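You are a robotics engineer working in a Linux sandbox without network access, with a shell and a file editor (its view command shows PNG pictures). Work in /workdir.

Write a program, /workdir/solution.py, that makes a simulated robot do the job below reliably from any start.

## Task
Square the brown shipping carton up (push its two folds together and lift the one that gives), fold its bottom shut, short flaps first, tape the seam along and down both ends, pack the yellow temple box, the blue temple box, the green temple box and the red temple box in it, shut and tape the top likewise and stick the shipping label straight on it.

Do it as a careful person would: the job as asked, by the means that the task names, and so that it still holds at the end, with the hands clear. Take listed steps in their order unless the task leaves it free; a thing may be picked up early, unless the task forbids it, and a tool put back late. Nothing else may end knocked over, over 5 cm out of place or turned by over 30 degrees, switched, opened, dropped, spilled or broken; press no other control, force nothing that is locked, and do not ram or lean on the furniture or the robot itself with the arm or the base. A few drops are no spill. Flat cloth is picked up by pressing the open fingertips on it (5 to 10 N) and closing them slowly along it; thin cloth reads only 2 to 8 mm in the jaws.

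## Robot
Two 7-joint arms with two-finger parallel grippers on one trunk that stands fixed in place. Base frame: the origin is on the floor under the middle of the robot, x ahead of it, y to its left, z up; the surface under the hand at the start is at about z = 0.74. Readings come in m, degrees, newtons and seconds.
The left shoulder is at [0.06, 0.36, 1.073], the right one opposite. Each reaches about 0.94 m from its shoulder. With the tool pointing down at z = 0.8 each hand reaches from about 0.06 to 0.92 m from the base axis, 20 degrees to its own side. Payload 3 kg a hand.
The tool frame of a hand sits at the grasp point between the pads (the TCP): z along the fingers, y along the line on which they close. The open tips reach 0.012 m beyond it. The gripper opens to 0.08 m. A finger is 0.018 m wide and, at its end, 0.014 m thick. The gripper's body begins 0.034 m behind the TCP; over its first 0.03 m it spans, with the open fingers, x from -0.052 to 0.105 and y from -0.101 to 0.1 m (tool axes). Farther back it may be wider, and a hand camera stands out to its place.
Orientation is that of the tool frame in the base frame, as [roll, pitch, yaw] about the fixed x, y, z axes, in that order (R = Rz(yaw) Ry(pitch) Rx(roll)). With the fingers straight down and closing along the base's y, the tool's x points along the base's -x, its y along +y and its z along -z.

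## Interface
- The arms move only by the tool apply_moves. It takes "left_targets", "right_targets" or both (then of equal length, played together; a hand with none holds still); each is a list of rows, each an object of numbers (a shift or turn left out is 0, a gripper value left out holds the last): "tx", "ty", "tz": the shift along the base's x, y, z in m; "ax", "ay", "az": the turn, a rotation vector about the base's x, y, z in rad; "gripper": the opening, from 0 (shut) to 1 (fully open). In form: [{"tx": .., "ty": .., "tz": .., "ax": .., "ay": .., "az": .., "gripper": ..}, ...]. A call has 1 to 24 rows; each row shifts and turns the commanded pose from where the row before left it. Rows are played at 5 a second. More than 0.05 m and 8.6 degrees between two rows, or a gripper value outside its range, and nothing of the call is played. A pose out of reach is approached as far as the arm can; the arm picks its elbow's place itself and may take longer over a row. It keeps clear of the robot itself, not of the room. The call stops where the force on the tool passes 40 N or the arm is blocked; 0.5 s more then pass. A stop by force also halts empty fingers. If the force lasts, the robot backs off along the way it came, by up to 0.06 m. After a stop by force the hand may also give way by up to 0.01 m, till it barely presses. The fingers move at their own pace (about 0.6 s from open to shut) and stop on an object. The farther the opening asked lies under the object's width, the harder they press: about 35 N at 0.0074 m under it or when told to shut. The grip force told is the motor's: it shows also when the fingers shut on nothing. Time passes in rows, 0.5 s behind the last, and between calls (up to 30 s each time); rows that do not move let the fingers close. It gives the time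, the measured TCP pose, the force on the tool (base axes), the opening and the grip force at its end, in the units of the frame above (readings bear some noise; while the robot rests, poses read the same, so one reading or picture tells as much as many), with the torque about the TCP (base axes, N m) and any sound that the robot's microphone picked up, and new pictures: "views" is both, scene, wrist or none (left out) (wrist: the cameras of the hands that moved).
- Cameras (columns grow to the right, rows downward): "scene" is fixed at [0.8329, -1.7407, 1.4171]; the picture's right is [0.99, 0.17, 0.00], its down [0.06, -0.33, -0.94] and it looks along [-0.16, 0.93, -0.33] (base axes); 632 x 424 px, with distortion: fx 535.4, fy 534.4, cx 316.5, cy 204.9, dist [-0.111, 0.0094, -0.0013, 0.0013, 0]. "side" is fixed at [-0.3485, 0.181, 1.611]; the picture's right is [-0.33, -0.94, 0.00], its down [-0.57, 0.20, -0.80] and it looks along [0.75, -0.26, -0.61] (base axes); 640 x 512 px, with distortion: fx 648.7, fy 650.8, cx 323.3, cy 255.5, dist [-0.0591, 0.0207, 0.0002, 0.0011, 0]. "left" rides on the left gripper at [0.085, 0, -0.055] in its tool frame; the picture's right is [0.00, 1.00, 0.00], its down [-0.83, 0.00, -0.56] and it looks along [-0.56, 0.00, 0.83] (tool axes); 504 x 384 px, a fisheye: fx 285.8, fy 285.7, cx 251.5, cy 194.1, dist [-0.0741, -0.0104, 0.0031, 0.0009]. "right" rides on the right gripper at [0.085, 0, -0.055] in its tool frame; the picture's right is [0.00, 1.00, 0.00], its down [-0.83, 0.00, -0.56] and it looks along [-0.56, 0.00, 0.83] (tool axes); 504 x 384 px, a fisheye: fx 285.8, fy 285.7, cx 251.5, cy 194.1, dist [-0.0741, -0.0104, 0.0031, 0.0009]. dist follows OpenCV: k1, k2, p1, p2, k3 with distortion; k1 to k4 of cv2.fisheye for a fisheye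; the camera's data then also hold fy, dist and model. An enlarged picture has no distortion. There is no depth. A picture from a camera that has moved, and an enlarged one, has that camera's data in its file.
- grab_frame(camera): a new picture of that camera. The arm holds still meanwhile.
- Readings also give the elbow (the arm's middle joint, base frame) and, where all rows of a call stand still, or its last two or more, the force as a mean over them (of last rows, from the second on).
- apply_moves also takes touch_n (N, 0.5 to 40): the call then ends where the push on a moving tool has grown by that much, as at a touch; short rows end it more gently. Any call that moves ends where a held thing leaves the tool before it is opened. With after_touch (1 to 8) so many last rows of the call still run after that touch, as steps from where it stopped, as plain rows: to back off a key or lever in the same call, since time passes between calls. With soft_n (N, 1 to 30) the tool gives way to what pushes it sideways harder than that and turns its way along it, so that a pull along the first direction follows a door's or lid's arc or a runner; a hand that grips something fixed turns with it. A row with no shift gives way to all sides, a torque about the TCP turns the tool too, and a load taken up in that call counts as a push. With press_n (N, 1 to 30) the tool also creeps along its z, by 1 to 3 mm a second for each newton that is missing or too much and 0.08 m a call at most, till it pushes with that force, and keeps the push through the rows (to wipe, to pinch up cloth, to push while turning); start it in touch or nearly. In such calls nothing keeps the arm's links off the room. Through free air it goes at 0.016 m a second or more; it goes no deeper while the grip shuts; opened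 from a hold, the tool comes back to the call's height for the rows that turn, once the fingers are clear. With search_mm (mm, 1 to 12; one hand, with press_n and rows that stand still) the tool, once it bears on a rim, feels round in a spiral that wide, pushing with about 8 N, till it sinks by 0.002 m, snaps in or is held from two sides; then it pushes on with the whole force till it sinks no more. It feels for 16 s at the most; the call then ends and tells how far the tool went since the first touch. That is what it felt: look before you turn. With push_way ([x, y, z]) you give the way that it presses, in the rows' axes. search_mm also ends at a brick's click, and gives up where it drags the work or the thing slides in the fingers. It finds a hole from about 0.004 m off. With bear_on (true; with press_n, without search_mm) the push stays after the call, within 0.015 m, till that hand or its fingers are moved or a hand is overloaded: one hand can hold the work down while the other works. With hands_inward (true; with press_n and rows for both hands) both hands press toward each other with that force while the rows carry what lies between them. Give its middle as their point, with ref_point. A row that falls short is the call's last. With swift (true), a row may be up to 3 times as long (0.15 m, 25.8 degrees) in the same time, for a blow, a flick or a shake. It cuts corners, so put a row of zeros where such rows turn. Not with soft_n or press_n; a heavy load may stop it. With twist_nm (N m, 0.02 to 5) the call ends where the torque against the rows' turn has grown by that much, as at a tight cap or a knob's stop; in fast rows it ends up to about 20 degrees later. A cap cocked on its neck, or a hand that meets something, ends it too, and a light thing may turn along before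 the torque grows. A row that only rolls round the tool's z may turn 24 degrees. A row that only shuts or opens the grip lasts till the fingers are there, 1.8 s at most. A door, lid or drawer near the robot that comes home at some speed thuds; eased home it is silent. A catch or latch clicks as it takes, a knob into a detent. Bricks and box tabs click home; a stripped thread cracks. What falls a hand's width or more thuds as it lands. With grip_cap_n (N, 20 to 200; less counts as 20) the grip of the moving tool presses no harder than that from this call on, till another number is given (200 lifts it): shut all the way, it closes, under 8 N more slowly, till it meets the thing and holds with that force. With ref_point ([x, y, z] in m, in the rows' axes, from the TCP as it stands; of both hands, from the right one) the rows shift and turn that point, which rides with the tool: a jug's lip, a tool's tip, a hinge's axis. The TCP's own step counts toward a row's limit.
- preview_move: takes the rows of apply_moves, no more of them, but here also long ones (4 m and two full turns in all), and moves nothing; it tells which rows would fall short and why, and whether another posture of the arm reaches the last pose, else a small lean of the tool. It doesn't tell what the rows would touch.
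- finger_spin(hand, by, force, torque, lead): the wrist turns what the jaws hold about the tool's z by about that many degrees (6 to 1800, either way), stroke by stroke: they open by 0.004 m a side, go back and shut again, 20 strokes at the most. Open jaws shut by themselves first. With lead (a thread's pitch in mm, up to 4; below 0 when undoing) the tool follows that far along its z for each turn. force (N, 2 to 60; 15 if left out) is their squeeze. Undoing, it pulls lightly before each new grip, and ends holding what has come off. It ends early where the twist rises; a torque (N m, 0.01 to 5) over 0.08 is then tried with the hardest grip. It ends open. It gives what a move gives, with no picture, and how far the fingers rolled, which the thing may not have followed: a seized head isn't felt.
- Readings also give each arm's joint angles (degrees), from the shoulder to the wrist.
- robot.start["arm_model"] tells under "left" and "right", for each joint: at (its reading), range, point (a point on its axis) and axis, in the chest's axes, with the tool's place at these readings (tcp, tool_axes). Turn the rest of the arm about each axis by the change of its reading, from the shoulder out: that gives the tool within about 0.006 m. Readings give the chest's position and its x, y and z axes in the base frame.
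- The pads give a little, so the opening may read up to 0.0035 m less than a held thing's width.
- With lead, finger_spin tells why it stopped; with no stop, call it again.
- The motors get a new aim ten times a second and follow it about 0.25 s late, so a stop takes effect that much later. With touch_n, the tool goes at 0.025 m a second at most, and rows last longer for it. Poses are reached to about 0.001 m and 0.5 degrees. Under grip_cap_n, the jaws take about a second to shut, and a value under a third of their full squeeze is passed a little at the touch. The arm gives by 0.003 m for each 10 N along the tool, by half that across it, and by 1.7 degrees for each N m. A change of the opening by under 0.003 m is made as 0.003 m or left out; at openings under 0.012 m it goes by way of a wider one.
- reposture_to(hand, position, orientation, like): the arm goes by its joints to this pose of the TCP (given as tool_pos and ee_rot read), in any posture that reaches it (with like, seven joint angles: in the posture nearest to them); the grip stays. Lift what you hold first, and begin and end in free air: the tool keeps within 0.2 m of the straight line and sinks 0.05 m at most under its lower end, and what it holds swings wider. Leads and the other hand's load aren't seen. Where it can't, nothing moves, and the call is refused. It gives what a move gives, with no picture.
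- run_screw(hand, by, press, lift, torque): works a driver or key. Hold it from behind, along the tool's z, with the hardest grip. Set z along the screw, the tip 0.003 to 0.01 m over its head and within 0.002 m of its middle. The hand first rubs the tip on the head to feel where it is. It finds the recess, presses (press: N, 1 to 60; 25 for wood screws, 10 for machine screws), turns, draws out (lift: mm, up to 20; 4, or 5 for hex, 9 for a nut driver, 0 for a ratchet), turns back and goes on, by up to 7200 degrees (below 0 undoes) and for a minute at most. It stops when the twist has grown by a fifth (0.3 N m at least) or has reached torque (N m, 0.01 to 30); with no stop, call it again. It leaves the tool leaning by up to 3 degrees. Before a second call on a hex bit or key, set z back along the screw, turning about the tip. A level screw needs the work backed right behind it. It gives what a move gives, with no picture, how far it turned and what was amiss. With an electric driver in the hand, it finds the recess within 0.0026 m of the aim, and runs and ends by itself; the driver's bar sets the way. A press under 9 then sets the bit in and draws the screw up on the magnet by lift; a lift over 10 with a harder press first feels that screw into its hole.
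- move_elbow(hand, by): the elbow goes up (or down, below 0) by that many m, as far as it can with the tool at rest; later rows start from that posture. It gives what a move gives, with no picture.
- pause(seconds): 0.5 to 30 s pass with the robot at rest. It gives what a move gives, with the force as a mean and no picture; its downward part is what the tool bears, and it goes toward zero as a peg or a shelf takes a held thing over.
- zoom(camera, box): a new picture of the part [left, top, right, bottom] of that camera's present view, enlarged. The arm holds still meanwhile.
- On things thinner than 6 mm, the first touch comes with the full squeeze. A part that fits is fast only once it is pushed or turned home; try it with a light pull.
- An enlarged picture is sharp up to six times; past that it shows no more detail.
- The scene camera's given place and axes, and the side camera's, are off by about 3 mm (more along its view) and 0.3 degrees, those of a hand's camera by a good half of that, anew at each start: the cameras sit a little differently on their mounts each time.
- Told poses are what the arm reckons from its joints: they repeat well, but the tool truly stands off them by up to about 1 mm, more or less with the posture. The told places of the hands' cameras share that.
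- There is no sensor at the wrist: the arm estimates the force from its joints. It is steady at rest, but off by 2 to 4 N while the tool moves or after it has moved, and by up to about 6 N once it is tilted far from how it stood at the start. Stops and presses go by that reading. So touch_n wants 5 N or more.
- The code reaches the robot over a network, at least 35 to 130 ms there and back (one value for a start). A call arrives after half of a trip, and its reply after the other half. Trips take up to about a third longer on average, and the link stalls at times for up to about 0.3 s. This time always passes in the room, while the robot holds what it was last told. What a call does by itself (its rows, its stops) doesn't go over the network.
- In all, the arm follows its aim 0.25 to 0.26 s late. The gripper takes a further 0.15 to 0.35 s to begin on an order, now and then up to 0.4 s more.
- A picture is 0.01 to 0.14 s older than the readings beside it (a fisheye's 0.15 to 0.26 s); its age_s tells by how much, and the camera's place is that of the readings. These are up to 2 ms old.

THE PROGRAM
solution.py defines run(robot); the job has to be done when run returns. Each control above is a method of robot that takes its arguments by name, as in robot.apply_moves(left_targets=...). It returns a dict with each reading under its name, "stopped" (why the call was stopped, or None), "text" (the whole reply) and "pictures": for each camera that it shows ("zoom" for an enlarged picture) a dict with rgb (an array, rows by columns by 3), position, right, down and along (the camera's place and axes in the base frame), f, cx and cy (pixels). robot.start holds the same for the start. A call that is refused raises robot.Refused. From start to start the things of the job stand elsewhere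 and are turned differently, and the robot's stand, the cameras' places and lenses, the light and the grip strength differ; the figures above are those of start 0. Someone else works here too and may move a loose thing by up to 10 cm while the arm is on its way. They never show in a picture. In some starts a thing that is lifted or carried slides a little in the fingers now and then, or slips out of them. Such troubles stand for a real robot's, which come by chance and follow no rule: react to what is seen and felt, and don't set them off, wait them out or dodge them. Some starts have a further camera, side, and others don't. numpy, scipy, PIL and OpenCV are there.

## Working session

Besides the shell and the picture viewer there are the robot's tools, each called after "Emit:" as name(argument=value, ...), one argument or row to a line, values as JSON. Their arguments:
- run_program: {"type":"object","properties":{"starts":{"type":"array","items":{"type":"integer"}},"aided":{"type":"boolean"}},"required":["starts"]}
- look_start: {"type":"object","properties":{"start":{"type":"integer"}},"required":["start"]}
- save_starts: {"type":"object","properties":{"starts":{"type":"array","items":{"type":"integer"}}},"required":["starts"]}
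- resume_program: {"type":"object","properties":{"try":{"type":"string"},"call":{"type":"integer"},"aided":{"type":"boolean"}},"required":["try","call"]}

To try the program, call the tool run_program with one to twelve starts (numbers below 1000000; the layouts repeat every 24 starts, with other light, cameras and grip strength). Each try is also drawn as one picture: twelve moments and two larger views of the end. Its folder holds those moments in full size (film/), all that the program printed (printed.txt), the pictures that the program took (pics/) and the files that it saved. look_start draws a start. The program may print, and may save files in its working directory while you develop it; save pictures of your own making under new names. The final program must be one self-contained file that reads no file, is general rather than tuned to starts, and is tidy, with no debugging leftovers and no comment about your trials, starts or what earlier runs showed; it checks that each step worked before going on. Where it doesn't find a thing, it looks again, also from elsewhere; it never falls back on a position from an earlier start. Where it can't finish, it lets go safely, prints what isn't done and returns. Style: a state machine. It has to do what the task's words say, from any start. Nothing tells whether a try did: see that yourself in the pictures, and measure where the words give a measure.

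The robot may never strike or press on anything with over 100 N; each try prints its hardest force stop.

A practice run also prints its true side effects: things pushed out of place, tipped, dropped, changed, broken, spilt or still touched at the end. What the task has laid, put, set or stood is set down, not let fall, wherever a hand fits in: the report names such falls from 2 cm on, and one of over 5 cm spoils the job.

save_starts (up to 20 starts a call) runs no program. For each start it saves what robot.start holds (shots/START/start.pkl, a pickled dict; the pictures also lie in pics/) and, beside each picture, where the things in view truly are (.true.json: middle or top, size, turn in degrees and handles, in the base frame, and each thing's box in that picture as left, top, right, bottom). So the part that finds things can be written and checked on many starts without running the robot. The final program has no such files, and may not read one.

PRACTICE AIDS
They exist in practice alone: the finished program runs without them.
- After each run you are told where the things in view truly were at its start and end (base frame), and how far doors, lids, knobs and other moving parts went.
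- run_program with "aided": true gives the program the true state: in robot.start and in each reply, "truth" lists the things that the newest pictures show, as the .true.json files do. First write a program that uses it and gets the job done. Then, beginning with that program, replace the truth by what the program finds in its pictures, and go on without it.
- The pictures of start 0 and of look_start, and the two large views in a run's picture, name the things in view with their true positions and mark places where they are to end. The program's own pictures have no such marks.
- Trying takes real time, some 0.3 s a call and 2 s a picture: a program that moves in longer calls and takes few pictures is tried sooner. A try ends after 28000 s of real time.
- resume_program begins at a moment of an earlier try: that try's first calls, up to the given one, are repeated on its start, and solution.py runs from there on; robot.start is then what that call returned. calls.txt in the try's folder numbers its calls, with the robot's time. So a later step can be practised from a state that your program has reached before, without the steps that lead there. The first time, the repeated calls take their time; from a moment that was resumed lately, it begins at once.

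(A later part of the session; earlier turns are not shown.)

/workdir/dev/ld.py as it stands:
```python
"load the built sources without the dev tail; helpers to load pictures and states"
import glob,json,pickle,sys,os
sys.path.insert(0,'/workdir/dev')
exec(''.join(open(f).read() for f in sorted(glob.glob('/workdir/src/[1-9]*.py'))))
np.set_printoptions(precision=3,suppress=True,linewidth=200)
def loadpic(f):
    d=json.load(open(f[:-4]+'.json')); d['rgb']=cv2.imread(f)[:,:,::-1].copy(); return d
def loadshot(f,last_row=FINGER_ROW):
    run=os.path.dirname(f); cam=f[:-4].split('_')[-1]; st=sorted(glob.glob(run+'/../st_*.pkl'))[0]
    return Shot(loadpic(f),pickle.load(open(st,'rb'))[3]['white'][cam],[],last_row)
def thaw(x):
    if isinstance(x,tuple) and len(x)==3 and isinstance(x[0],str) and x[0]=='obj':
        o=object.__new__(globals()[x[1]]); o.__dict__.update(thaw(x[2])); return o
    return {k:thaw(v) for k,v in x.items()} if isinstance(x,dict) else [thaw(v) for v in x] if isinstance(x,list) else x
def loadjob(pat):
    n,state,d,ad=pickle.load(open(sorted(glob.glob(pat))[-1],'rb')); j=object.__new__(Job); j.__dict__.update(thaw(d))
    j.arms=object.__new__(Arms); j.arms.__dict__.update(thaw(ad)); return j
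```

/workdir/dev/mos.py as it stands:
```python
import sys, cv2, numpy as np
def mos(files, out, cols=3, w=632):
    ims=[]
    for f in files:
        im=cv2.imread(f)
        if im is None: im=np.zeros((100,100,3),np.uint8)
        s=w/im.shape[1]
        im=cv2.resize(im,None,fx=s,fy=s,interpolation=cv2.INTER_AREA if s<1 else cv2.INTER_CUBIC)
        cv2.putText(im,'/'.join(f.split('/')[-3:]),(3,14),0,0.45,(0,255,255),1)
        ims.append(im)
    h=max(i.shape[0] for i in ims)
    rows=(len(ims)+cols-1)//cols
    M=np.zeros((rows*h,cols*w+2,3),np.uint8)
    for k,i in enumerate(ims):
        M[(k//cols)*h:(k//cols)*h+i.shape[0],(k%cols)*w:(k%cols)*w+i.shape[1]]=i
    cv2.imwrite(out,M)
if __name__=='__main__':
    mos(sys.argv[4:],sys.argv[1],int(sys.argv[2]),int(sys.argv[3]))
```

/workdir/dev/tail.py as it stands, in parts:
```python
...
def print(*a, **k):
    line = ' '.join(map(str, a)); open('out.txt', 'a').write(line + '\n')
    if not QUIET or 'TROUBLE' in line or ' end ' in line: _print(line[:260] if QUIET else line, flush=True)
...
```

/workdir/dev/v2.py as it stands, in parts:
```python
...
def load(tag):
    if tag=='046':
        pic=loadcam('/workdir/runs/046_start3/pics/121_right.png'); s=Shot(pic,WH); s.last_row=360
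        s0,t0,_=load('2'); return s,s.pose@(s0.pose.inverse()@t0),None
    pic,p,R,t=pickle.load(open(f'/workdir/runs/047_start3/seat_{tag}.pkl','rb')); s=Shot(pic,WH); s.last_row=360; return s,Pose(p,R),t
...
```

```bash
cd /workdir; grep -n 'lay \|bare\|free\|inhand\|tape_\|TROUBLE' runs/078_start5/out.txt | cut -d: -f2- | cut -c1-170 | head -70; grep 'bear' runs/078_start5/out.txt | awk '{printf "%s:%s,%s,%s,%s | ", $1,$3,$4,$5,$6}' | cut -c1-3800
```

```text
  93 inhand d[1 -0 -1] piv-0.1 s0.56 w21.8 grip42 err h[-1 -0 -2] c[-1 -2 -2]
97 tape_right_end t=217 real=248
    99 free lag0.1 F2.5
  100 inhand d[2 0 1] piv0.9 s0.60 w21.8 grip42 err h[0 1 3] c[-1 -0 -0]
  101-107 lay 154..126 depth4.1 w21.8 q[-68 75 71 85 16 47 -35] cart[-4 0] 0.1 rrr
109 tape_seam t=235 real=278
  109-112 lay 100..100 depth3.9 w21.8 q[-77 60 80 108 12 29 -44] cart[-4 0] 0.1 r
  112-114 lay 75..75 depth3.9 w21.8 q[-81 54 86 119 10 18 -46] cart[-4 0] 0.1 rr
  118-119 lay 60..60 depth3.9 w21.8 q[-83 78 91 121 -56 23 -1] cart[-4 0] 0.1 
  120-121 lay 45..45 depth3.9 w21.8 q[-84 75 93 125 -72 21 9] cart[-4 0] 0.1 
  121-122 lay 30..30 depth3.9 w21.8 q[-85 67 92 129 -81 16 18] cart[-4 0] 0.1 r
  122-123 lay 15..15 depth3.9 w21.8 q[-85 64 93 130 -86 14 24] cart[-4 0] 0.1 r
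  123-125 lay -10..-10 depth3.9 w21.8 q[-85 59 94 132 -96 13 36] cart[-4 0] 0.1 r
  128-135 lay -114..-114 depth3.9 w21.8 q[-82 56 108 142 -119 30 62] cart[-8 -4] 0.1 rrrrr
135 tape_left_end t=284 real=344
    140 free lag2.0 F-2.4
  141 inhand d[1 0 -0] piv0.5 s0.45 w21.8 grip42 err h[-1 0 1] c[-1 -1 -1]
    147 free lag1.9 F-2.2
  148 inhand d[1 0 -0] piv0.4 s0.45 w21.8 grip42 err h[-1 0 -0] c[-1 -1 -1]
    155 free lag2.1 F-2.4
  156 inhand d[1 0 1] piv1.1 s0.47 w21.8 grip42 err h[-1 -0 2] c[-1 -1 -1]
    163 free lag1.9 F-3.2
  164 inhand d[1 0 1] piv1.0 s0.45 w21.8 grip43 err h[-1 0 2] c[-2 -1 -1]
  142-169 lay -186..-186 depth1.1 w21.8 q[-64 -25 126 141 -116 58 87] cart[-5 -3] 0.1 sr
169 TROUBLE tape_left_end the tape does not stick ['tape_left_end:1227', 'lt:1969']
  179 inhand d[1 0 -1] piv-0.3 s0.54 w21.8 grip42 err h[-1 -0 -1] c[-1 -2 -2]
  200 inhand d[2 0 -1] piv0.2 s0.54 w21.8 grip42 err h[-1 1 -1] c[-2 -1 -2]
204 tape_right_end t=416 real=520
    206 free lag-0.0 F1.3
  207 inhand d[2 -0 2] piv1.2 s0.58 w21.8 grip42 err h[0 1 2] c[0 -0 1]
  208-214 lay 154..126 depth5.4 w21.8 q[-66 76 71 82 15 50 -35] cart[-6 1] -0.7 rrr
216 tape_seam t=434 real=547
  216-219 lay 100..100 depth3.4 w21.8 q[-76 61 79 106 12 31 -44] cart[-6 1] -0.7 
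  219-221 lay 75..75 depth3.4 w21.8 q[-80 56 85 117 10 21 -47] cart[-6 1] -0.7 rr
  225-226 lay 60..60 depth3.4 w21.8 q[-83 79 92 120 -54 24 -5] cart[-6 1] -0.7 
  226-227 lay 45..45 depth3.4 w21.8 q[-84 71 91 126 -60 18 -0] cart[-6 1] -0.7 r
  228-229 lay 30..30 depth3.4 w21.8 q[-85 72 94 128 -79 19 13] cart[-6 1] -0.7 r
  229-230 lay 15..15 depth3.4 w21.8 q[-85 69 94 130 -85 18 19] cart[-6 1] -0.7 r
  230-232 lay -10..-10 depth3.4 w21.8 q[-85 64 95 132 -92 16 28] cart[-6 1] -0.7 r
  235-242 lay -114..-114 depth3.4 w21.8 q[-83 59 107 143 -118 30 57] cart[-9 1] -0.7 rrrrr
242 tape_left_end t=483 real=618
    247 free lag-0.2 F-1.7
  248 inhand d[1 0 1] piv0.9 s0.48 w21.8 grip42 err h[-1 -0 1] c[-1 -1 -1]
  249-253 lay -186..-186 depth0.0 w21.8 q[-62 -26 126 144 -117 58 90] cart[-5 2] 0.3 rr
  264 inhand d[2 0 -0] piv0.2 s0.55 w21.8 grip42 err h[-1 -1 -1] c[-1 -1 -1]
  274 bare 0
  455 inhand d[2 0 -0] piv1.3 s0.53 w21.8 grip42 err h[-1 -1 0] c[-2 -2 -1]
459 tape_right_end t=963 real=1132
    461 free lag0.1 F1.7
  462 inhand d[3 0 0] piv1.0 s0.59 w21.8 grip42 err h[0 0 1] c[-0 -0 -1]
    470 free lag0.1 F2.6
  471 inhand d[3 -0 1] piv1.1 s0.59 w21.8 grip42 err h[0 -0 2] c[-0 -1 0]
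    479 free lag-0.2 F1.0
  480 inhand d[2 0 2] piv1.5 s0.59 w21.8 grip43 err h[0 -0 3] c[0 -0 0]
    488 free lag0.3 F1.6
  489 inhand d[3 0 1] piv1.5 s0.59 w21.8 grip42 err h[1 0 2] c[0 -0 0]
  463-495 lay 154..126 depth5.2 w21.8 q[-72 77 66 92 24 39 -47] cart[-6 -1] -0.8 
495 TROUBLE tape_right_end the tape does not stick ['tape_right_end:1188', 'lt:1969']
  501 inhand d[2 -0 -1] piv-0.1 s0.55 w21.8 grip42 err h[-1 0 -2] c[-2 -1 -2]
  517 inhand d[3 -0 -0] piv0.9 s0.54 w21.8 grip42 err h[-1 -0 -1] c[-1 -1 -2]
521 tape_right_end t=1073 real=1334
    523 free lag-0.3 F2.6
  524 inhand d[3 0 1] piv1.5 s0.59 w21.8 grip42 err h[0 1 3] c[-0 -1 0]
    532 free lag0.1 F2.0
  533 inhand d[3 0 2] piv2.1 s0.60 w21.8 grip43 err h[0 1 3] c[-0 0 1]
    541 free lag-0.4 F2.1
  542 inhand d[3 0 2] piv1.8 s0.59 w21.8 grip42 err h[-0 0 3] c[-1 0 0]
    550 free lag-0.1 F2.7
  551 inhand d[3 0 2] piv1.7 s0.59 w21.8 grip42 err h[0 -0 2] c[-0 -0 -0]
  525-557 lay 154..126 depth4.3 w21.8 q[-72 77 66 93 24 38 -48] cart[-5 -1] -0.4 
103:174,lag3.3,F6.8,d4.1 | 104:164,lag3.1,F4.5,d4.1 | 105:154,lag2.8,F6.0,d4.1 | 106:140,lag2.9,F6.8,d4.1 | 142:-128,lag2.3,F-0.1,d0.0 | 143:-143,lag2.7,F0.5,d0.0 | 144:-157,lag2.6,F-0.2,d0.0 | 149:-128,lag2.4,F-1.7,d0.0 | 151:-143,lag3.1,F-0.2,d1.0 | 152:-157,lag3.1,F0.0,d1.0 | 157:-128,lag2.3,F0.1,d0.0 | 159:-143,lag3.1,F-0.1,d1.1 | 160:-157,lag3.3,F-0.0,d1.1 | 165:-128,lag2.5,F-1.8,d0.0 | 166:-143,lag2.2,F-2.9,d0.0 | 168:-157,lag3.3,F1.0,d1.1 | 210:174,lag3.4,F5.1,d5.4 | 211:164,lag3.0,F5.6,d5.4 | 212:154,lag3.1,F4.2,d5.4 | 213:140,lag2.9,F6.7,d5.4 | 249:-128,lag3.2,F3.5,d0.0 | 250:-143,lag2.7,F1.6,d0.0 | 251:-157,lag2.5,F2.7,d0.0 | 252:-171,lag2.5,F3.5,d0.0 | 465:170,lag3.6,F6.5,d5.2 | 466:154,lag3.2,F6.1,d5.2 | 467:140,lag3.4,F6.3,d5.2 | 474:170,lag3.1,F6.6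,d5.0 | 475:154,lag3.0,F6.8,d5.0 | 476:140,lag3.0,F5.0,d5.0 | 483:170,lag3.4,F7.6,d5.5 | 484:154,lag3.3,F4.2,d5.5 | 485:140,lag3.5,F3.8,d5.5 | 492:170,lag3.2,F6.6,d5.2 | 493:154,lag3.2,F4.5,d5.2 | 494:140,lag3.2,F4.0,d5.2 | 527:170,lag3.3,F5.2,d3.9 | 528:154,lag3.1,F4.0,d3.9 | 529:140,lag3.3,F5.9,d3.9 | 536:170,lag3.4,F6.6,d4.1 | 537:154,lag3.3,F4.6,d4.1 | 538:140,lag3.2,F6.4,d4.1 | 545:170,lag3.2,F5.7,d4.2 | 546:154,lag3.3,F4.2,d4.2 | 547:140,lag3.0,F5.3,d4.2 | 554:170,lag3.5,F7.9,d4.3 | 555:154,lag3.1,F5.1,d4.3 | 556:140,lag3.3,F4.5,d4.3 | 589:170,lag3.4,F4.9,d4.4 | 590:154,lag3.1,F3.5,d4.4 | 591:140,lag2.9,F6.0,d4.4 | 598:170,lag3.1,F6.0,d4.3 | 599:154,lag3.2,F6.3,d4.3 | 600:140,lag3.0,F5.8,d4.3 | 607:170,lag3.2,F6.5,d4.3 | 608:154,lag3.1,F5.9,d4.3 | 609:140,lag3.3,F5.7,d4.3 | 616:170,lag3.2,F6.3,d4.6 | 617:154,lag3.1,F6.3,d4.6 | 618:140,lag3.3,F6.1,d4.6 | 651:170,lag3.4,F6.5,d4.1 | 652:154,lag3.4,F5.1,d4.1 | 653:140,lag3.1,F5.5,d4.1 | 660:170,lag3.3,F6.8,d4.4 | 661:154,lag3.3,F5.3,d4.4 | 662:140,lag3.3,F5.7,d4.4 | 669:170,lag3.3,F6.2,d4.1 | 670:154,lag3.5,F4.6,d4.1 | 671:140,lag3.3,F6.9,d4.1 | 678:170,lag3.1,F6.4,d4.3 | 679:154,lag3.3,F5.0,d4.3 | 680:140,lag3.4,F5.1,d4.3 | 
```

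```bash
cd /workdir && sed -n '135,172p' runs/078_start5/log.txt | cut -c1-170; sed -n '249,260p;459,470p' runs/078_start5/log.txt | cut -c1-170; ls runs/078_start5/pics | wc -l; grep -n grab_frame runs/078_start5/calls.txt | awk -F: '{print NR":"$2}' | cut -c1-60 | sed -n '24,75p' | awk '{printf "%s | ", $0}'; cat dev/w3.py
```

```text
135 apply_moves t=284.4 r[548 -127 1132] F[3 -3 8] w21.8 q[-82 56 108 142 -119 30 62] rip   | Kb90 Fb90 Lb90 Lw88 Rb90  cart[-8 -4] 0.1
136 apply_moves t=287.6 r[447 14 1009] F[2 -1 0] w21.8 q[-59 -4 117 146 -123 64 73]    | Kb90 Fb90 Lb90 Lw88 Rb90  cart[-6 -4] 0.1
137 apply_moves t=290.9 l[646 -137 952] F[1 1 -0] w0.0 q[35 42 1 79 35 53 -159]    | Kb90 Kt2 Fb90 Lb90 Lw88 Rb90  cart[-6 -4] 0.1
138 apply_moves t=292.6 l[647 -137 944] F[-4 3 16] w0.0 q[35 42 1 79 35 52 -159]    | Kb90 Kt3 Fb90 Lb90 Lw88 Rb90  cart[-6 -2] 0.1
139 apply_moves t=294.8 r[429 40 988] F[2 -2 -1] w21.8 q[-59 -14 121 143 -116 61 77]    | Kb90 Kt3 Fb90 Lb90 Lw88 Rb90  cart[-6 -2] 0.1
140 apply_moves t=295.9 r[430 39 983] F[2 -2 -0] w21.8 q[-61 -14 123 143 -117 61 78]    | Kb90 Kt3 Fb90 Lb90 Lw88 Rb90  cart[-6 -2] 0.1
141 grab_frame t=None     | Kb90 Kt3 Fb90 Lb90 Lw88 Rb90  cart[-6 -2] 0.1
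142 apply_moves t=298.8 r[434 35 984] F[1 0 -2] w21.8 q[-61 -14 122 143 -118 61 78]    | Kb90 Kt3 Fb90 Lb90 Lw88 Rb90  cart[-6 -2] 0.1
143 apply_moves t=300.3 r[434 35 969] F[1 1 -1] w21.8 q[-62 -18 124 142 -116 60 80]    | Kb90 Kt3 Fb90 Lb90 Lw88 Rb90  cart[-6 -2] 0.1
144 apply_moves t=301.7 r[435 35 954] F[0 0 -1] w21.8 q[-63 -22 125 142 -115 58 83]    | Kb90 Kt3 Fb90 Lb90 Lw88 Rb90  cart[-6 -2] 0.1
145 apply_moves t=303.3 r[434 35 941] F[2 -1 -1] w21.8 q[-64 -25 126 141 -115 58 85]    | Kb90 Kt3 Fb90 Lb90 Lw88 Rb90  cart[-6 -2] 0.1
146 apply_moves t=305.4 r[431 40 982] F[3 -0 -3] w21.8 q[-60 -15 122 142 -116 60 78]    | Kb90 Kt3 Fb90 Lb90 Lw88 Rb90  cart[-6 -2] 0.1
147 apply_moves t=306.4 r[431 40 982] F[3 -0 -3] w21.8 q[-60 -15 122 142 -116 60 78]    | Kb90 Kt3 Fb90 Lb90 Lw88 Rb90  cart[-6 -2] 0.1
148 grab_frame t=None     | Kb90 Kt3 Fb90 Lb90 Lw88 Rb90  cart[-6 -2] 0.1
149 apply_moves t=309.2 r[434 35 982] F[2 -1 -2] w21.8 q[-61 -15 122 143 -117 60 78]    | Kb90 Kt3 Fb90 Lb90 Lw88 Rb90  cart[-6 -2] 0.1
150 apply_moves t=310.7 r[434 35 968] F[3 -1 0] w21.8 q[-62 -18 123 142 -116 59 81]    | Kb90 Kt3 Fb90 Lb90 Lw88 Rb90  cart[-6 -2] 0.1
151 apply_moves t=311.5 r[435 35 969] F[2 1 -1] w21.8 q[-62 -18 123 142 -116 59 81]    | Kb90 Kt3 Fb90 Lb90 Lw88 Rb90  cart[-6 -2] 0.1
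152 apply_moves t=313.0 r[435 35 954] F[2 1 -1] w21.8 q[-63 -22 124 142 -116 58 84]    | Kb90 Kt3 Fb90 Lb90 Lw88 Rb90  cart[-6 -2] 0.1
153 apply_moves t=314.5 r[435 35 940] F[1 0 0] w21.8 q[-65 -24 127 141 -115 58 86]    | Kb90 Kt3 Fb90 Lb90 Lw88 Rb90  cart[-5 -3] 0.1
154 apply_moves t=316.5 r[430 40 982] F[2 -1 -3] w21.8 q[-60 -16 122 142 -116 60 78]    | Kb90 Kt3 Fb90 Lb90 Lw88 Rb90  cart[-5 -3] 0.1
155 apply_moves t=317.6 r[430 40 982] F[2 -1 -3] w21.8 q[-60 -16 122 142 -116 60 78]    | Kb90 Kt3 Fb90 Lb90 Lw88 Rb90  cart[-5 -3] 0.1
156 grab_frame t=None     | Kb90 Kt3 Fb90 Lb90 Lw88 Rb90  cart[-5 -3] 0.1
157 apply_moves t=320.5 r[434 35 982] F[1 1 -2] w21.8 q[-60 -15 121 143 -117 60 79]    | Kb90 Kt3 Fb90 Lb90 Lw88 Rb90  cart[-5 -3] 0.1
158 apply_moves t=322.1 r[433 34 968] F[2 -1 0] w21.8 q[-62 -18 124 143 -117 60 81]    | Kb90 Kt3 Fb90 Lb90 Lw88 Rb90  cart[-5 -3] 0.1
159 apply_moves t=323.0 r[434 34 968] F[1 0 0] w21.8 q[-62 -18 124 143 -117 60 81]    | Kb90 Kt3 Fb90 Lb90 Lw88 Rb90  cart[-5 -3] 0.1
160 apply_moves t=324.4 r[433 34 953] F[2 2 0] w21.8 q[-63 -22 125 142 -116 59 84]    | Kb90 Kt3 Fb90 Lb90 Lw88 Rb90  cart[-5 -3] 0.1
161 apply_moves t=325.9 r[434 34 939] F[-0 2 -1] w21.8 q[-64 -25 126 141 -116 58 86] snap, rip   | Kb90 Kt3 Fb90 Lb90 Lw88 Rb90  cart[-5 -3] 0.1
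162 apply_moves t=327.9 r[430 40 981] F[3 -2 -2] w21.8 q[-61 -15 123 143 -116 61 78]    | Kb90 Kt3 Fb90 Lb90 Lw88 Rb90  cart[-5 -3] 0.1
163 apply_moves t=329.0 r[430 40 981] F[3 -2 -3] w21.8 q[-61 -15 123 143 -116 61 78]    | Kb90 Kt3 Fb90 Lb90 Lw88 Rb90  cart[-5 -3] 0.1
164 grab_frame t=None     | Kb90 Kt3 Fb90 Lb90 Lw88 Rb90  cart[-5 -3] 0.1
165 apply_moves t=332.0 r[434 35 982] F[1 -1 -2] w21.8 q[-61 -15 122 143 -118 61 78]    | Kb90 Kt3 Fb90 Lb90 Lw88 Rb90  cart[-5 -3] 0.1
166 apply_moves t=333.5 r[434 35 967] F[2 -2 0] w21.8 q[-62 -18 123 143 -117 60 81]    | Kb90 Kt3 Fb90 Lb90 Lw88 Rb90  cart[-5 -3] 0.1
167 apply_moves t=335.0 r[434 34 952] F[2 0 -1] w21.8 q[-63 -22 125 142 -116 59 84]    | Kb90 Kt3 Fb90 Lb90 Lw88 Rb90  cart[-5 -3] 0.1
168 apply_moves t=335.9 r[434 34 953] F[1 2 -0] w21.8 q[-63 -22 125 142 -116 58 84]    | Kb90 Kt3 Fb90 Lb90 Lw88 Rb90  cart[-5 -3] 0.1
169 apply_moves t=337.4 r[434 34 939] F[0 1 -0] w21.8 q[-64 -25 126 141 -116 58 87]    | Kb90 Kt3 Fb90 Lb90 Lw88 Rb90  cart[-5 -3] 0.1
170 apply_moves t=338.6 l[646 -137 973] F[-2 -0 -1] w0.0 q[36 40 -1 78 35 56 -158]    | Kb90 Fb90 Lb90 Lw88 Rb90  cart[-1 -3] 1.1
171 apply_moves t=341.4 l[574 -40 1208] F[0 0 -2] w0.0 q[31 10 -1 90 31 74 -151]    | Kb90 Fb90 Lb90 Lw88 Rb90  cart[-1 -3] 1.1
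172 apply_moves t=343.5 r[426 46 1047] F[2 -2 -3] w21.8 q[-55 3 117 144 -119 68 64] snap   | Kb90 Fb90 Lb90 Lw88 Rb90  cart[-1 -3] 1.1
249 apply_moves t=497.1 r[423 24 983] F[-1 4 -1] w21.8 q[-57 -10 119 147 -120 62 79] rip   | Kb90 Kt2 Fb90 Lb90 Lw88 Rb90  cart[-7 2] 0.3
250 apply_moves t=498.6 r[424 24 969] F[0 2 -0] w21.8 q[-58 -15 120 146 -120 61 82] rip   | Kb90 Kt2 Fb90 Lb90 Lw88 Rb90  cart[-6 3] 0.3
251 apply_moves t=500.2 r[424 23 954] F[-0 3 -0] w21.8 q[-60 -19 122 145 -119 60 85]    | Kb90 Kt2 Fb90 Lb90 Lw88 Rb90  cart[-6 3] 0.3
252 apply_moves t=501.6 r[424 24 940] F[-1 4 -0] w21.8 q[-61 -23 124 144 -118 59 88] rip   | Kb90 Kt2 Fb90 Lb90 Lw88 Rb90  cart[-6 3] 0.3
253 apply_moves t=503.1 r[424 24 925] F[-0 2 -1] w21.8 q[-62 -26 126 144 -117 58 90]    | Kb90 Kt2 Fb90 Lb90 Lw88 Rb90  cart[-5 2] 0.3
254 apply_moves t=504.2 r[413 37 926] F[2 -2 -2] w21.8 q[-63 -26 128 142 -115 59 88]    | Kb90 Kt2 Fb90 Lb90 Lw88 Rb90  cart[-6 3] 0.3
255 apply_moves t=505.6 l[641 -140 979] F[0 -1 -1] w0.0 q[35 39 1 80 34 54 -155]    | Kb90 Fb90 Lb90 Lw88 Rb90  cart[-7 1] 0.3
256 apply_moves t=507.7 l[568 -45 1219] F[-0 -1 -1] w0.0 q[33 9 -2 90 30 73 -148]    | Kb90 Fb90 Lb90 Lw88 Rb90  cart[-7 1] 0.3
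257 apply_moves t=511.6 r[472 -39 1192] F[1 1 -3] w21.8 q[-76 50 126 145 -112 52 53] snap   | Kb90 Fb90 Lb90 Lw88 Rb90  cart[-7 1] 0.3
258 apply_moves t=515.2 r[728 -368 1179] F[1 -2 -3] w21.8 q[-80 82 102 114 -76 36 -4]    | Kb90 Fb90 Lb90 Lw88 Rb90  cart[-7 1] 0.3
259 reposture_to t=517.6 r[784 -443 1147] F[1 -0 -4] w21.8 q[-76 64 87 100 -13 34 -33]    | Kb90 Fb90 Lb90 Lw88 Rb90  cart[-7 1] 0.3
260 reposture_to t=519.2 r[828 -498 1057] F[1 -1 -4] w21.8 q[-62 67 68 74 20 56 -34]    | Kb90 Fb90 Lb90 Lw88 Rb90  cart[-7 1] 0.3
459 reposture_to t=963.4 r[792 -525 1056] F[1 0 -5] w21.8 q[-73 65 73 90 23 44 -35]    | Kb90 Fb90 Ft90 Lb90 Lt90 Lw88  cart[-6 -1] -0.8
460 apply_moves t=966.1 r[786 -516 880] F[2 -1 -3] w21.8 q[-70 78 65 90 20 38 -52]    | Kb90 Fb90 Ft90 Lb90 Lt90 Lw88  cart[-6 -1] -0.8
461 apply_moves t=967.3 r[780 -505 880] F[1 -1 -5] w21.8 q[-71 78 66 93 20 35 -52]    | Kb90 Fb90 Ft90 Lb90 Lt90 Lw88  cart[-6 -1] -0.8
462 grab_frame t=None     | Kb90 Fb90 Ft90 Lb90 Lt90 Lw88  cart[-6 -1] -0.8
463 apply_moves t=970.2 r[776 -498 880] F[2 -1 -5] w21.8 q[-71 77 66 95 20 34 -53]    | Kb90 Fb90 Ft90 Lb90 Lt90 Lw88  cart[-6 -1] -0.8
464 apply_moves t=971.3 r[774 -497 880] F[3 -2 -4] w21.8 q[-72 77 66 95 20 34 -53]    | Kb90 Fb90 Ft90 Lb90 Lt90 Lw88  cart[-6 -1] -0.8
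465 apply_moves t=972.5 r[774 -496 880] F[5 -5 -4] w21.8 q[-72 77 66 96 20 33 -54]    | Kb90 Fb90 Ft90 Lb90 Lt90 Lw88  cart[-6 -1] -0.8
466 apply_moves t=973.9 r[779 -506 869] F[3 -5 -4] w21.8 q[-70 80 65 90 22 40 -48]    | Kb90 Fb90 Ft90 Lb90 Lt90 Lw88  cart[-6 -1] -0.8
467 apply_moves t=975.4 r[779 -506 882] F[4 -5 -7] w21.8 q[-71 78 65 91 23 40 -48]    | Kb90 Fb90 Ft90 Lb90 Lt90 Lw88  cart[-6 -1] -0.8
468 apply_moves t=976.8 r[779 -505 897] F[4 -5 -6] w21.8 q[-71 77 66 92 23 40 -46]    | Kb90 Fb90 Ft90 Lb90 Lt90 Lw88  cart[-6 -1] -0.8
469 apply_moves t=979.1 r[779 -505 880] F[2 -2 -5] w21.8 q[-71 77 65 93 21 36 -53]    | Kb90 Fb90 Ft90 Lb90 Lt90 Lw88  cart[-6 -1] -0.8
470 apply_moves t=980.2 r[779 -505 880] F[2 -2 -5] w21.8 q[-71 77 65 93 21 36 -53]    | Kb90 Fb90 Ft90 Lb90 Lt90 Lw88  cart[-6 -1] -0.8
208
24:164 329.2 s grab_frame | 25:179 359.7 s grab_frame | 26:188 381.9 s grab_frame | 27:189 382.0 s grab_frame | 28:194 393.8 s grab_frame | 29:196 398.1 s grab_frame | 30:200 405.4 s grab_frame | 31:207 419.1 s grab_frame | 32:248 494.8 s grab_frame | 33:264 526.9 s grab_frame | 34:273 549.3 s grab_frame | 35:274 549.5 s grab_frame | 36:276 555.3 s grab_frame | 37:277 555.4 s grab_frame | 38:292 597.0 s grab_frame | 39:293 597.1 s grab_frame | 40:297 607.5 s grab_frame | 41:299 611.7 s grab_frame | 42:301 615.9 s grab_frame | 43:308 630.3 s grab_frame | 44:323 662.4 s grab_frame | 45:325 668.2 s grab_frame | 46:327 671.6 s grab_frame | 47:334 685.2 s grab_frame | 48:349 718.9 s grab_frame | 49:351 723.9 s grab_frame | 50:353 728.0 s grab_frame | 51:360 741.1 s grab_frame | 52:375 773.5 s grab_frame | 53:377 779.3 s grab_frame | 54:379 782.1 s grab_frame | 55:386 795.1 s grab_frame | 56:395 816.7 s grab_frame | 57:397 821.5 s grab_frame | 58:398 821.6 s grab_frame | 59:412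 852.1 s grab_frame | 60:413 852.3 s grab_frame | 61:422 875.7 s grab_frame | 62:423 875.9 s grab_frame | 63:432 900.4 s grab_frame | 64:433 900.6 s grab_frame | 65:447 934.0 s grab_frame | 66:449 939.2 s grab_frame | 67:451 943.5 s grab_frame | 68:455 951.1 s grab_frame | 69:462 967.5 s grab_frame | 70:471 980.3 s grab_frame | 71:480 992.9 s grab_frame | 72:489 1005.8 s grab_frame | 73:501 1026.0 s grab_frame | 74:509 1042.7 s grab_frame | 75:511 1048.5 s grab_frame | "w3.py run... : the carton's left wall and top, rectified from the left camera's picture at take_label and turn_over"
exec(open("/workdir/dev/ld.py").read())
rows=[]
for run in sys.argv[1:]:
    row=[]
    for state,nxt in (('turn_over',None),('take_label','lay_label')):
        st=glob.glob(f'runs/{run}/st_*_{state}.pkl')
        if not st: row.append(np.zeros((300,260,3),np.uint8)); continue
        j=loadjob(sorted(st)[0]); c=j.carton; best=None
        for f in sorted(glob.glob(f'runs/{run}/pics/*_left.json')):
            d=json.load(open(f)); want=looking_at(c.pose(0,0,c.crease-0.02),0.46,aim(j.table.yaw,25))(CAMERA)
            e=np.linalg.norm(np.array(d['position'])-want)
            if e<0.012: best=f
        if not best: row.append(np.zeros((300,260,3),np.uint8)); continue
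        sh=loadshot(best[:-5]+'.png',384)
        y,s=np.meshgrid(np.linspace(0.1,-0.1,260),np.linspace(-0.12,0.11,300))
        P=np.dstack([-END-np.minimum(s,0),y,c.top-np.maximum(s,0)])
        im=sh.colours_at(c.pose(P))[0][:,:,::-1].astype(np.uint8).copy(); im=cv2.convertScaleAbs(im,alpha=1.5)
        for k in range(0,101,20): r=int((k/1000+0.12)/0.23*300); cv2.line(im,(0,r),(15,r),(0,255,255))
        cv2.putText(im,run[4:]+' '+state[:4],(5,15),0,0.5,(0,255,255)); row.append(im)
    rows.append(np.vstack(row))
cv2.imwrite('/tmp/m.png',np.hstack(rows))
```

```bash
cd /workdir && ls runs/078_start5/pics/*.png | xargs -n1 basename | tr '\n' ' ' | cut -c1-1800; python3 - <<'E'
import glob,json
for f in sorted(glob.glob('/workdir/runs/078_start5/pics/*_right.json'))[-40:]:
    d=json.load(open(f)); print(f[-14:-11], [round(x,2) for x in d['position']], end=' | ')
E
```

```text
000_left.png 000_right.png 000_scene.png 000_side.png 002_right.png 003_left.png 006_left.png 007_right.png 021_left.png 022_right.png 042_left.png 043_right.png 057_left.png 058_right.png 070_left.png 071_right.png 083_left.png 084_right.png 101_right.png 104_right.png 111_right.png 113_right.png 118_right.png 126_right.png 172_right.png 180_right.png 188_right.png 197_right.png 214_right.png 224_left.png 225_right.png 230_right.png 233_right.png 237_right.png 245_right.png 289_right.png 306_right.png 315_left.png 316_right.png 319_left.png 320_right.png 336_left.png 337_right.png 341_right.png 343_right.png 345_right.png 353_right.png 369_right.png 371_right.png 373_right.png 380_right.png 396_right.png 398_right.png 401_right.png 408_right.png 424_right.png 426_right.png 428_right.png 435_right.png 445_right.png 447_left.png 448_right.png 462_left.png 463_right.png 473_left.png 474_right.png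 483_left.png 484_right.png 499_right.png 501_right.png 503_right.png 507_right.png 515_right.png 524_right.png 533_right.png 543_right.png 555_right.png 563_right.png 565_right.png 567_right.png 572_right.png 579_right.png 588_right.png 597_right.png 606_right.png 619_right.png 627_right.png 629_right.png 631_right.png 635_right.png 643_right.png 652_right.png 661_right.png 670_right.png 683_right.png 691_right.png 693_right.png 695_right.png 699_right.png 706_right.png 716_right.png 725_right.png 734_right.png 746_right.png 
448 [0.55, -0.4, 1.21] | 463 [0.48, -0.33, 1.2] | 474 [0.48, -0.33, 1.21] | 484 [0.48, -0.33, 1.21] | 499 [0.48, -0.36, 1.07] | 501 [0.69, -0.4, 1.04] | 503 [0.93, -0.44, 0.95] | 507 [0.91, -0.45, 0.96] | 515 [0.68, -0.51, 0.85] | 524 [0.68, -0.51, 0.85] | 533 [0.68, -0.51, 0.85] | 543 [0.68, -0.51, 0.85] | 555 [0.76, -0.45, 1.11] | 563 [0.48, -0.36, 1.07] | 565 [0.69, -0.4, 1.05] | 567 [0.93, -0.44, 0.95] | 572 [0.91, -0.45, 0.96] | 579 [0.68, -0.51, 0.85] | 588 [0.68, -0.51, 0.85] | 597 [0.68, -0.51, 0.85] | 606 [0.68, -0.51, 0.85] | 619 [0.76, -0.45, 1.11] | 627 [0.48, -0.36, 1.08] | 629 [0.69, -0.4, 1.05] | 631 [0.93, -0.44, 0.95] | 635 [0.91, -0.45, 0.96] | 643 [0.68, -0.51, 0.85] | 652 [0.68, -0.51, 0.85] | 661 [0.68, -0.51, 0.85] | 670 [0.68, -0.51, 0.85] | 683 [0.76, -0.45, 1.11] | 691 [0.48, -0.36, 1.07] | 693 [0.69, -0.4, 1.04] | 695 [0.93, -0.44, 0.95] | 699 [0.91, -0.45, 0.96] | 706 [0.68, -0.51, 0.85] | 716 [0.68, -0.51, 0.85] | 725 [0.68, -0.51, 0.85] | 734 [0.68, -0.51, 0.85] | 746 [0.76, -0.45, 1.11] | 
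```

```bash
cd /workdir/runs/078_start5/pics && python3 /workdir/dev/mos.py /tmp/m.png 3 500 126_right.png 245_right.png 515_right.png 111_right.png 501_right.png 320_right.png; ls ../film
```

```text
00_0s.png
01_49s.png
02_104s.png
03_152s.png
04_217s.png
05_303s.png
06_469s.png
07_653s.png
08_810s.png
09_955s.png
10_1177s.png
11_1371s.png
```

View /tmp/m.png

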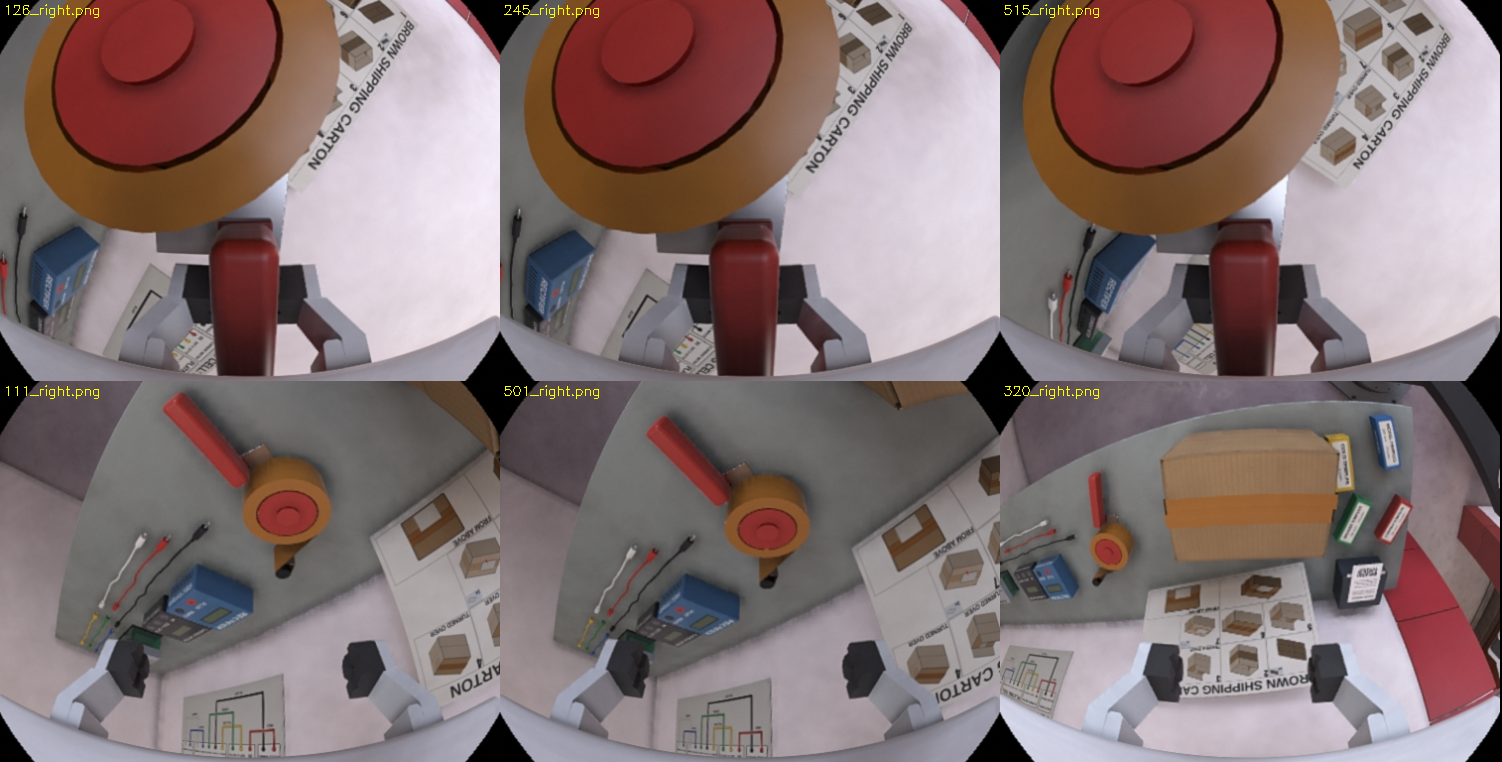

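```bash
cd /workdir && python3 - <<'E'
import glob,re
for f in sorted(glob.glob('runs/*/log.txt')):
    seq=''
    for l in open(f):
        for w in re.findall(r'\b(rip|snap)\b',l): seq+=w[0]
    if seq.count('s')>=2: print(f.split('/')[1], re.sub(r'r+',lambda m:str(len(m.group())),seq))
E
for s in 0 2; do grep 'lay \|bare\|free' runs/078_start$s/out.txt | grep -v 'lay [0-9]*\.\.[0-9][0-9] ' | cut -c1-110;  grep 'bear' runs/078_start$s/out.txt | awk '{printf "%s:%s,%s,%s,%s | ", $1,$3,$4,$5,$6}'; echo; done
```

```text
075_start0 18s13s16s
075_start1 18s16s1s
075_start10 17s1s11s1s1s16s1s1s
075_start9 17s15s17s1s
078_start0 17s17s
078_start2 17s18s
078_start5 15s1s18s
    100 free lag-0.6 F-1.1
  102-107 lay 154..126 depth1.5 w21.8 q[-71 71 68 87 23 51 -41] cart[-3 -2] -0.9 rr
  109-111 lay 100..100 depth2.5 w21.8 q[-83 57 80 110 21 33 -51] cart[-3 -1] -0.9 r
  125-128 lay -10..-10 depth2.7 w22.1 q[-92 73 98 138 -96 20 26] cart[-3 -2] -0.9 r
  131-138 lay -114..-114 depth2.7 w21.8 q[-89 68 110 150 -119 34 52] cart[-7 -3] -0.9 rrrrr
    143 free lag0.1 F1.5
  145-151 lay -186..-186 depth3.3 w21.8 q[-59 -20 125 151 -118 64 91] cart[-2 -2] 0.1 rrr
  172 bare 0
    468 free lag0.2 F-0.3
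  470-473 lay 154..126 depth0.0 w21.8 q[-79 75 66 98 24 40 -49] cart[-1 -1] -0.4 r
  475-478 lay 100..100 depth3.6 w21.8 q[-88 64 78 121 21 19 -58] cart[-1 -1] -0.4 r
  489-491 lay -10..-10 depth3.6 w21.8 q[-92 76 90 141 -125 23 51] cart[-1 -1] -0.4 r
  494-501 lay -114..-114 depth3.6 w21.8 q[-82 74 99 153 -138 48 66] cart[-1 -1] -0.4 rrrrr
    506 free lag0.5 F1.5
  508-513 lay -170..-170 depth5.2 w21.8 q[-6 46 63 146 -140 103 70] cart[-1 -1] -0.4 rrr
  534 bare 0
103:174,lag3.2,F5.2,d1.5 | 104:164,lag2.9,F3.4,d1.5 | 105:154,lag2.7,F5.0,d1.5 | 106:140,lag2.8,F3.5,d1.5 | 147:-128,lag3.0,F5.1,d3.3 | 148:-143,lag3.1,F5.6,d3.3 | 149:-157,lag2.9,F5.5,d3.3 | 150:-171,lag2.8,F6.2,d3.3 | 470:170,lag3.1,F2.3,d0.0 | 471:154,lag3.1,F3.4,d0.0 | 472:140,lag3.0,F3.4,d0.0 | 510:-128,lag4.9,F8.1,d5.2 | 511:-142,lag4.4,F8.4,d5.2 | 512:-156,lag4.4,F6.8,d5.2 | 
    100 free lag0.2 F2.3
  102-107 lay 154..126 depth2.8 w22.0 q[-68 74 71 87 18 45 -36] cart[-5 -1] -0.1 rr
  109-111 lay 100..100 depth2.5 w22.0 q[-78 60 80 109 14 27 -45] cart[-5 -1] -0.1 
  122-124 lay -10..-10 depth2.5 w22.0 q[-85 63 95 132 -99 16 38] cart[-5 -1] -0.1 r
  127-134 lay -114..-114 depth2.5 w22.0 q[-81 58 108 142 -120 32 62] cart[-7 -2] -0.1 rrrrr
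    139 free lag0.3 F-4.1
  141-145 lay -186..-186 depth0.0 w22.0 q[-64 -30 126 139 -112 55 88] cart[-3 -1] 0.9 rr
  166 bare 0
    366 free lag-0.6 F2.6
  368-372 lay 154..126 depth2.6 w22.0 q[-72 76 66 94 25 38 -48] cart[-4 -1] -0.5 rrr
  374-377 lay 100..100 depth4.3 w22.0 q[-80 64 77 117 21 16 -56] cart[-4 -1] -0.5 
  389-391 lay -10..-10 depth4.3 w22.0 q[-83 74 89 135 -127 24 55] cart[-4 -1] -0.5 r
  394-401 lay -114..-114 depth4.3 w22.0 q[-73 70 97 146 -138 48 69] cart[-4 -1] -0.5 rrrrr
    406 free lag1.2 F-5.9
  408-412 lay -170..-170 depth2.5 w22.0 q[-3 50 61 138 -143 101 66] cart[-4 -1] -0.5 rrr
  433 bare 0
103:174,lag2.9,F7.5,d2.8 | 104:164,lag2.8,F6.3,d2.8 | 105:154,lag2.6,F5.8,d2.8 | 106:140,lag2.6,F5.4,d2.8 | 141:-128,lag2.9,F0.1,d0.0 | 142:-143,lag2.8,F-1.4,d0.0 | 143:-157,lag2.7,F-3.0,d0.0 | 144:-171,lag2.7,F-0.6,d0.0 | 369:170,lag3.2,F6.2,d2.6 | 370:154,lag3.1,F7.9,d2.6 | 371:140,lag3.0,F9.2,d2.6 | 409:-128,lag4.5,F-1.3,d2.5 | 410:-142,lag4.6,F-2.1,d2.5 | 411:-156,lag4.6,F-1.5,d2.5 | 
```

```bash
cd /workdir && python3 - <<'E'
import glob,re,numpy as np
for f in sorted(glob.glob('runs/07[0358]*/out.txt')):
    o=[]; st=''
    for l in open(f):
        m=re.match(r'\d+ (\w+) t=',l)
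        if m: st=m.group(1)
        m=re.search(r'inhand d\[(\S+) (\S+) (\S+)\] piv(\S+) s(\S+).*h\[(\S+) (\S+) (\S+)\] c\[(\S+) (\S+) (\S+)\]',l)
        if m:
            v=list(map(float,m.groups())); piv=v[3]; true=piv+np.degrees((v[10]-v[7])/94)
            o.append(f"{ {'take_gun':'T','tape_right_end':'R','tape_left_end':'L','lay_gun_down':'D','tape_seam':'S'}[st]}{piv:.1f}/{true:.1f}")
    print(f.split('/')[1],' '.join(o))
E
grep -h ' see d' runs/078_start[025]/out.txt | grep -o 'sh[0-9]*' | tr '\n' ' '
```

```text
sh41 sh87 sh89 sh87 sh87 sh88 sh87 sh92 sh92 sh92 sh92 sh92 sh92 sh92 sh92 sh92 sh92 sh92 sh92 sh92 sh92 sh92 sh92 sh92 sh92 sh92 sh92 sh91 sh92 sh91 sh92 sh92 sh92 sh92 sh92 sh39 sh88 sh89 sh87 sh88 sh87 sh87 sh92 sh92 sh92 sh92 sh91 sh92 sh92 sh92 sh92 sh92 sh92 sh92 sh92 sh92 sh92 sh92 sh92 sh92 sh92 sh92 sh38 sh88 sh89 sh87 sh88 sh87 sh87 sh87 sh93 sh92 sh92 sh92 sh92 sh92 sh92 sh92 sh92 sh92 sh92 sh92 sh91 sh91 sh92 sh92 sh93 sh93 Traceback (most recent call last):
  File "<stdin>", line 10, in <module>
KeyError: 'return_gun'
```

```bash
cd /workdir && cat > dev/piv.py <<'E'
import glob,re,sys,numpy as np
for f in sorted(glob.glob(sys.argv[1]+'/out.txt')):
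    o=[]; st=''
    for l in open(f):
        m=re.match(r'\d+ (\w+) t=',l)
        if m: st=m.group(1)
        m=re.search(r'inhand d\[(\S+) (\S+) (\S+)\] piv(\S+) s(\S+).*h\[(\S+) (\S+) (\S+)\] c\[(\S+) (\S+) (\S+)\]',l)
        if m:
            v=list(map(float,m.groups())); piv=v[3]; true=piv+np.degrees((v[10]-v[7])/94)
            o.append(f"{ {'take_gun':'T','tape_right_end':'R','tape_left_end':'L','tape_seam':'S'}.get(st,'D')}{piv:.1f}/{true:.1f}" + (f"(x{v[0]:.0f})" if abs(v[0])>4 else ''))
    print(f.split('/')[1],' '.join(o))
E
python3 dev/piv.py 'runs/07[058]*'
```

```text
070_start5 R-0.1/-1.3 L-0.6/-1.8 D-0.6/-1.2
075_start0 T1.2/-0.0 R1.6/-0.2 L1.4/-0.4 D1.2/-0.0 T0.7/0.1 R1.9/-0.5 D-0.5/-1.1 T1.0/-0.2 R1.9/-0.5 L1.5/0.3 L1.4/-0.4 L1.6/-0.2 D0.9/-0.3
075_start1 T2.2/-0.2 R2.4/-0.0 L2.8/-0.9 D1.3/-1.1 T2.8/-0.2 R2.7/-0.3 L2.6/0.2 L2.8/0.4 L2.3/-0.1 L2.6/-0.4 D1.8/-0.0
075_start10 T0.7/-1.1 R0.2/-1.6 L0.3/-0.9 D-0.7/-1.9 T1.3/0.1 R0.5/-1.3 D-0.3/-2.1 T1.4/0.2 R0.6/-0.6 L0.5/-1.3 L0.7/-0.5 L0.7/-1.1 D0.1/-1.7
075_start2 
075_start6 
075_start9 T-1.2/-1.2 R-0.5/-1.7 L-1.5/-1.5 D-2.1/-1.5 T0.1/-0.5 R0.4/-0.8 L-0.7/-0.7 L-0.4/0.2 L-0.3/-0.3 L-0.6/0.0 D-0.9/-0.9 T0.2/0.2 R-0.1/-1.3 L-0.5/0.1 L-0.5/-0.5 D-1.1/-1.1
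078_start0 T1.5/-0.3 R2.3/-0.1 L2.2/0.4 D0.8/0.2 T1.1/-0.7 R1.9/-0.5 L1.0/-0.8 D0.3/-0.9
078_start2 T1.1/-0.1 R1.5/0.3 L0.8/0.2 D0.7/-0.5 T0.7/0.1 R1.7/-0.7 L0.9/-0.3 D1.1/-0.1
078_start4 
078_start5 T-0.1/-0.1 R0.9/-0.9 L0.5/-0.7 L0.4/-0.2 L1.1/-0.7 L1.0/-0.8 D-0.3/-0.9 T0.2/-0.4 R1.2/0.6 L0.9/-0.3 D0.2/0.2 T1.3/0.7 R1.0/-0.2 R1.1/-0.1 R1.5/-0.3 R1.5/0.3 D-0.1/-0.1 T0.9/0.3 R1.5/-0.3 R2.1/0.9 R1.8/-0.0 R1.7/0.5 D0.6/-0.0 T0.9/0.9 R1.6/-0.2 R1.7/-0.1 R1.2/-0.0 R1.2/0.6 D0.1/0.1 T0.7/0.7 R0.8/0.2 R1.0/-0.2 R1.2/-0.0 R0.9/0.3 D0.2/-0.4
```

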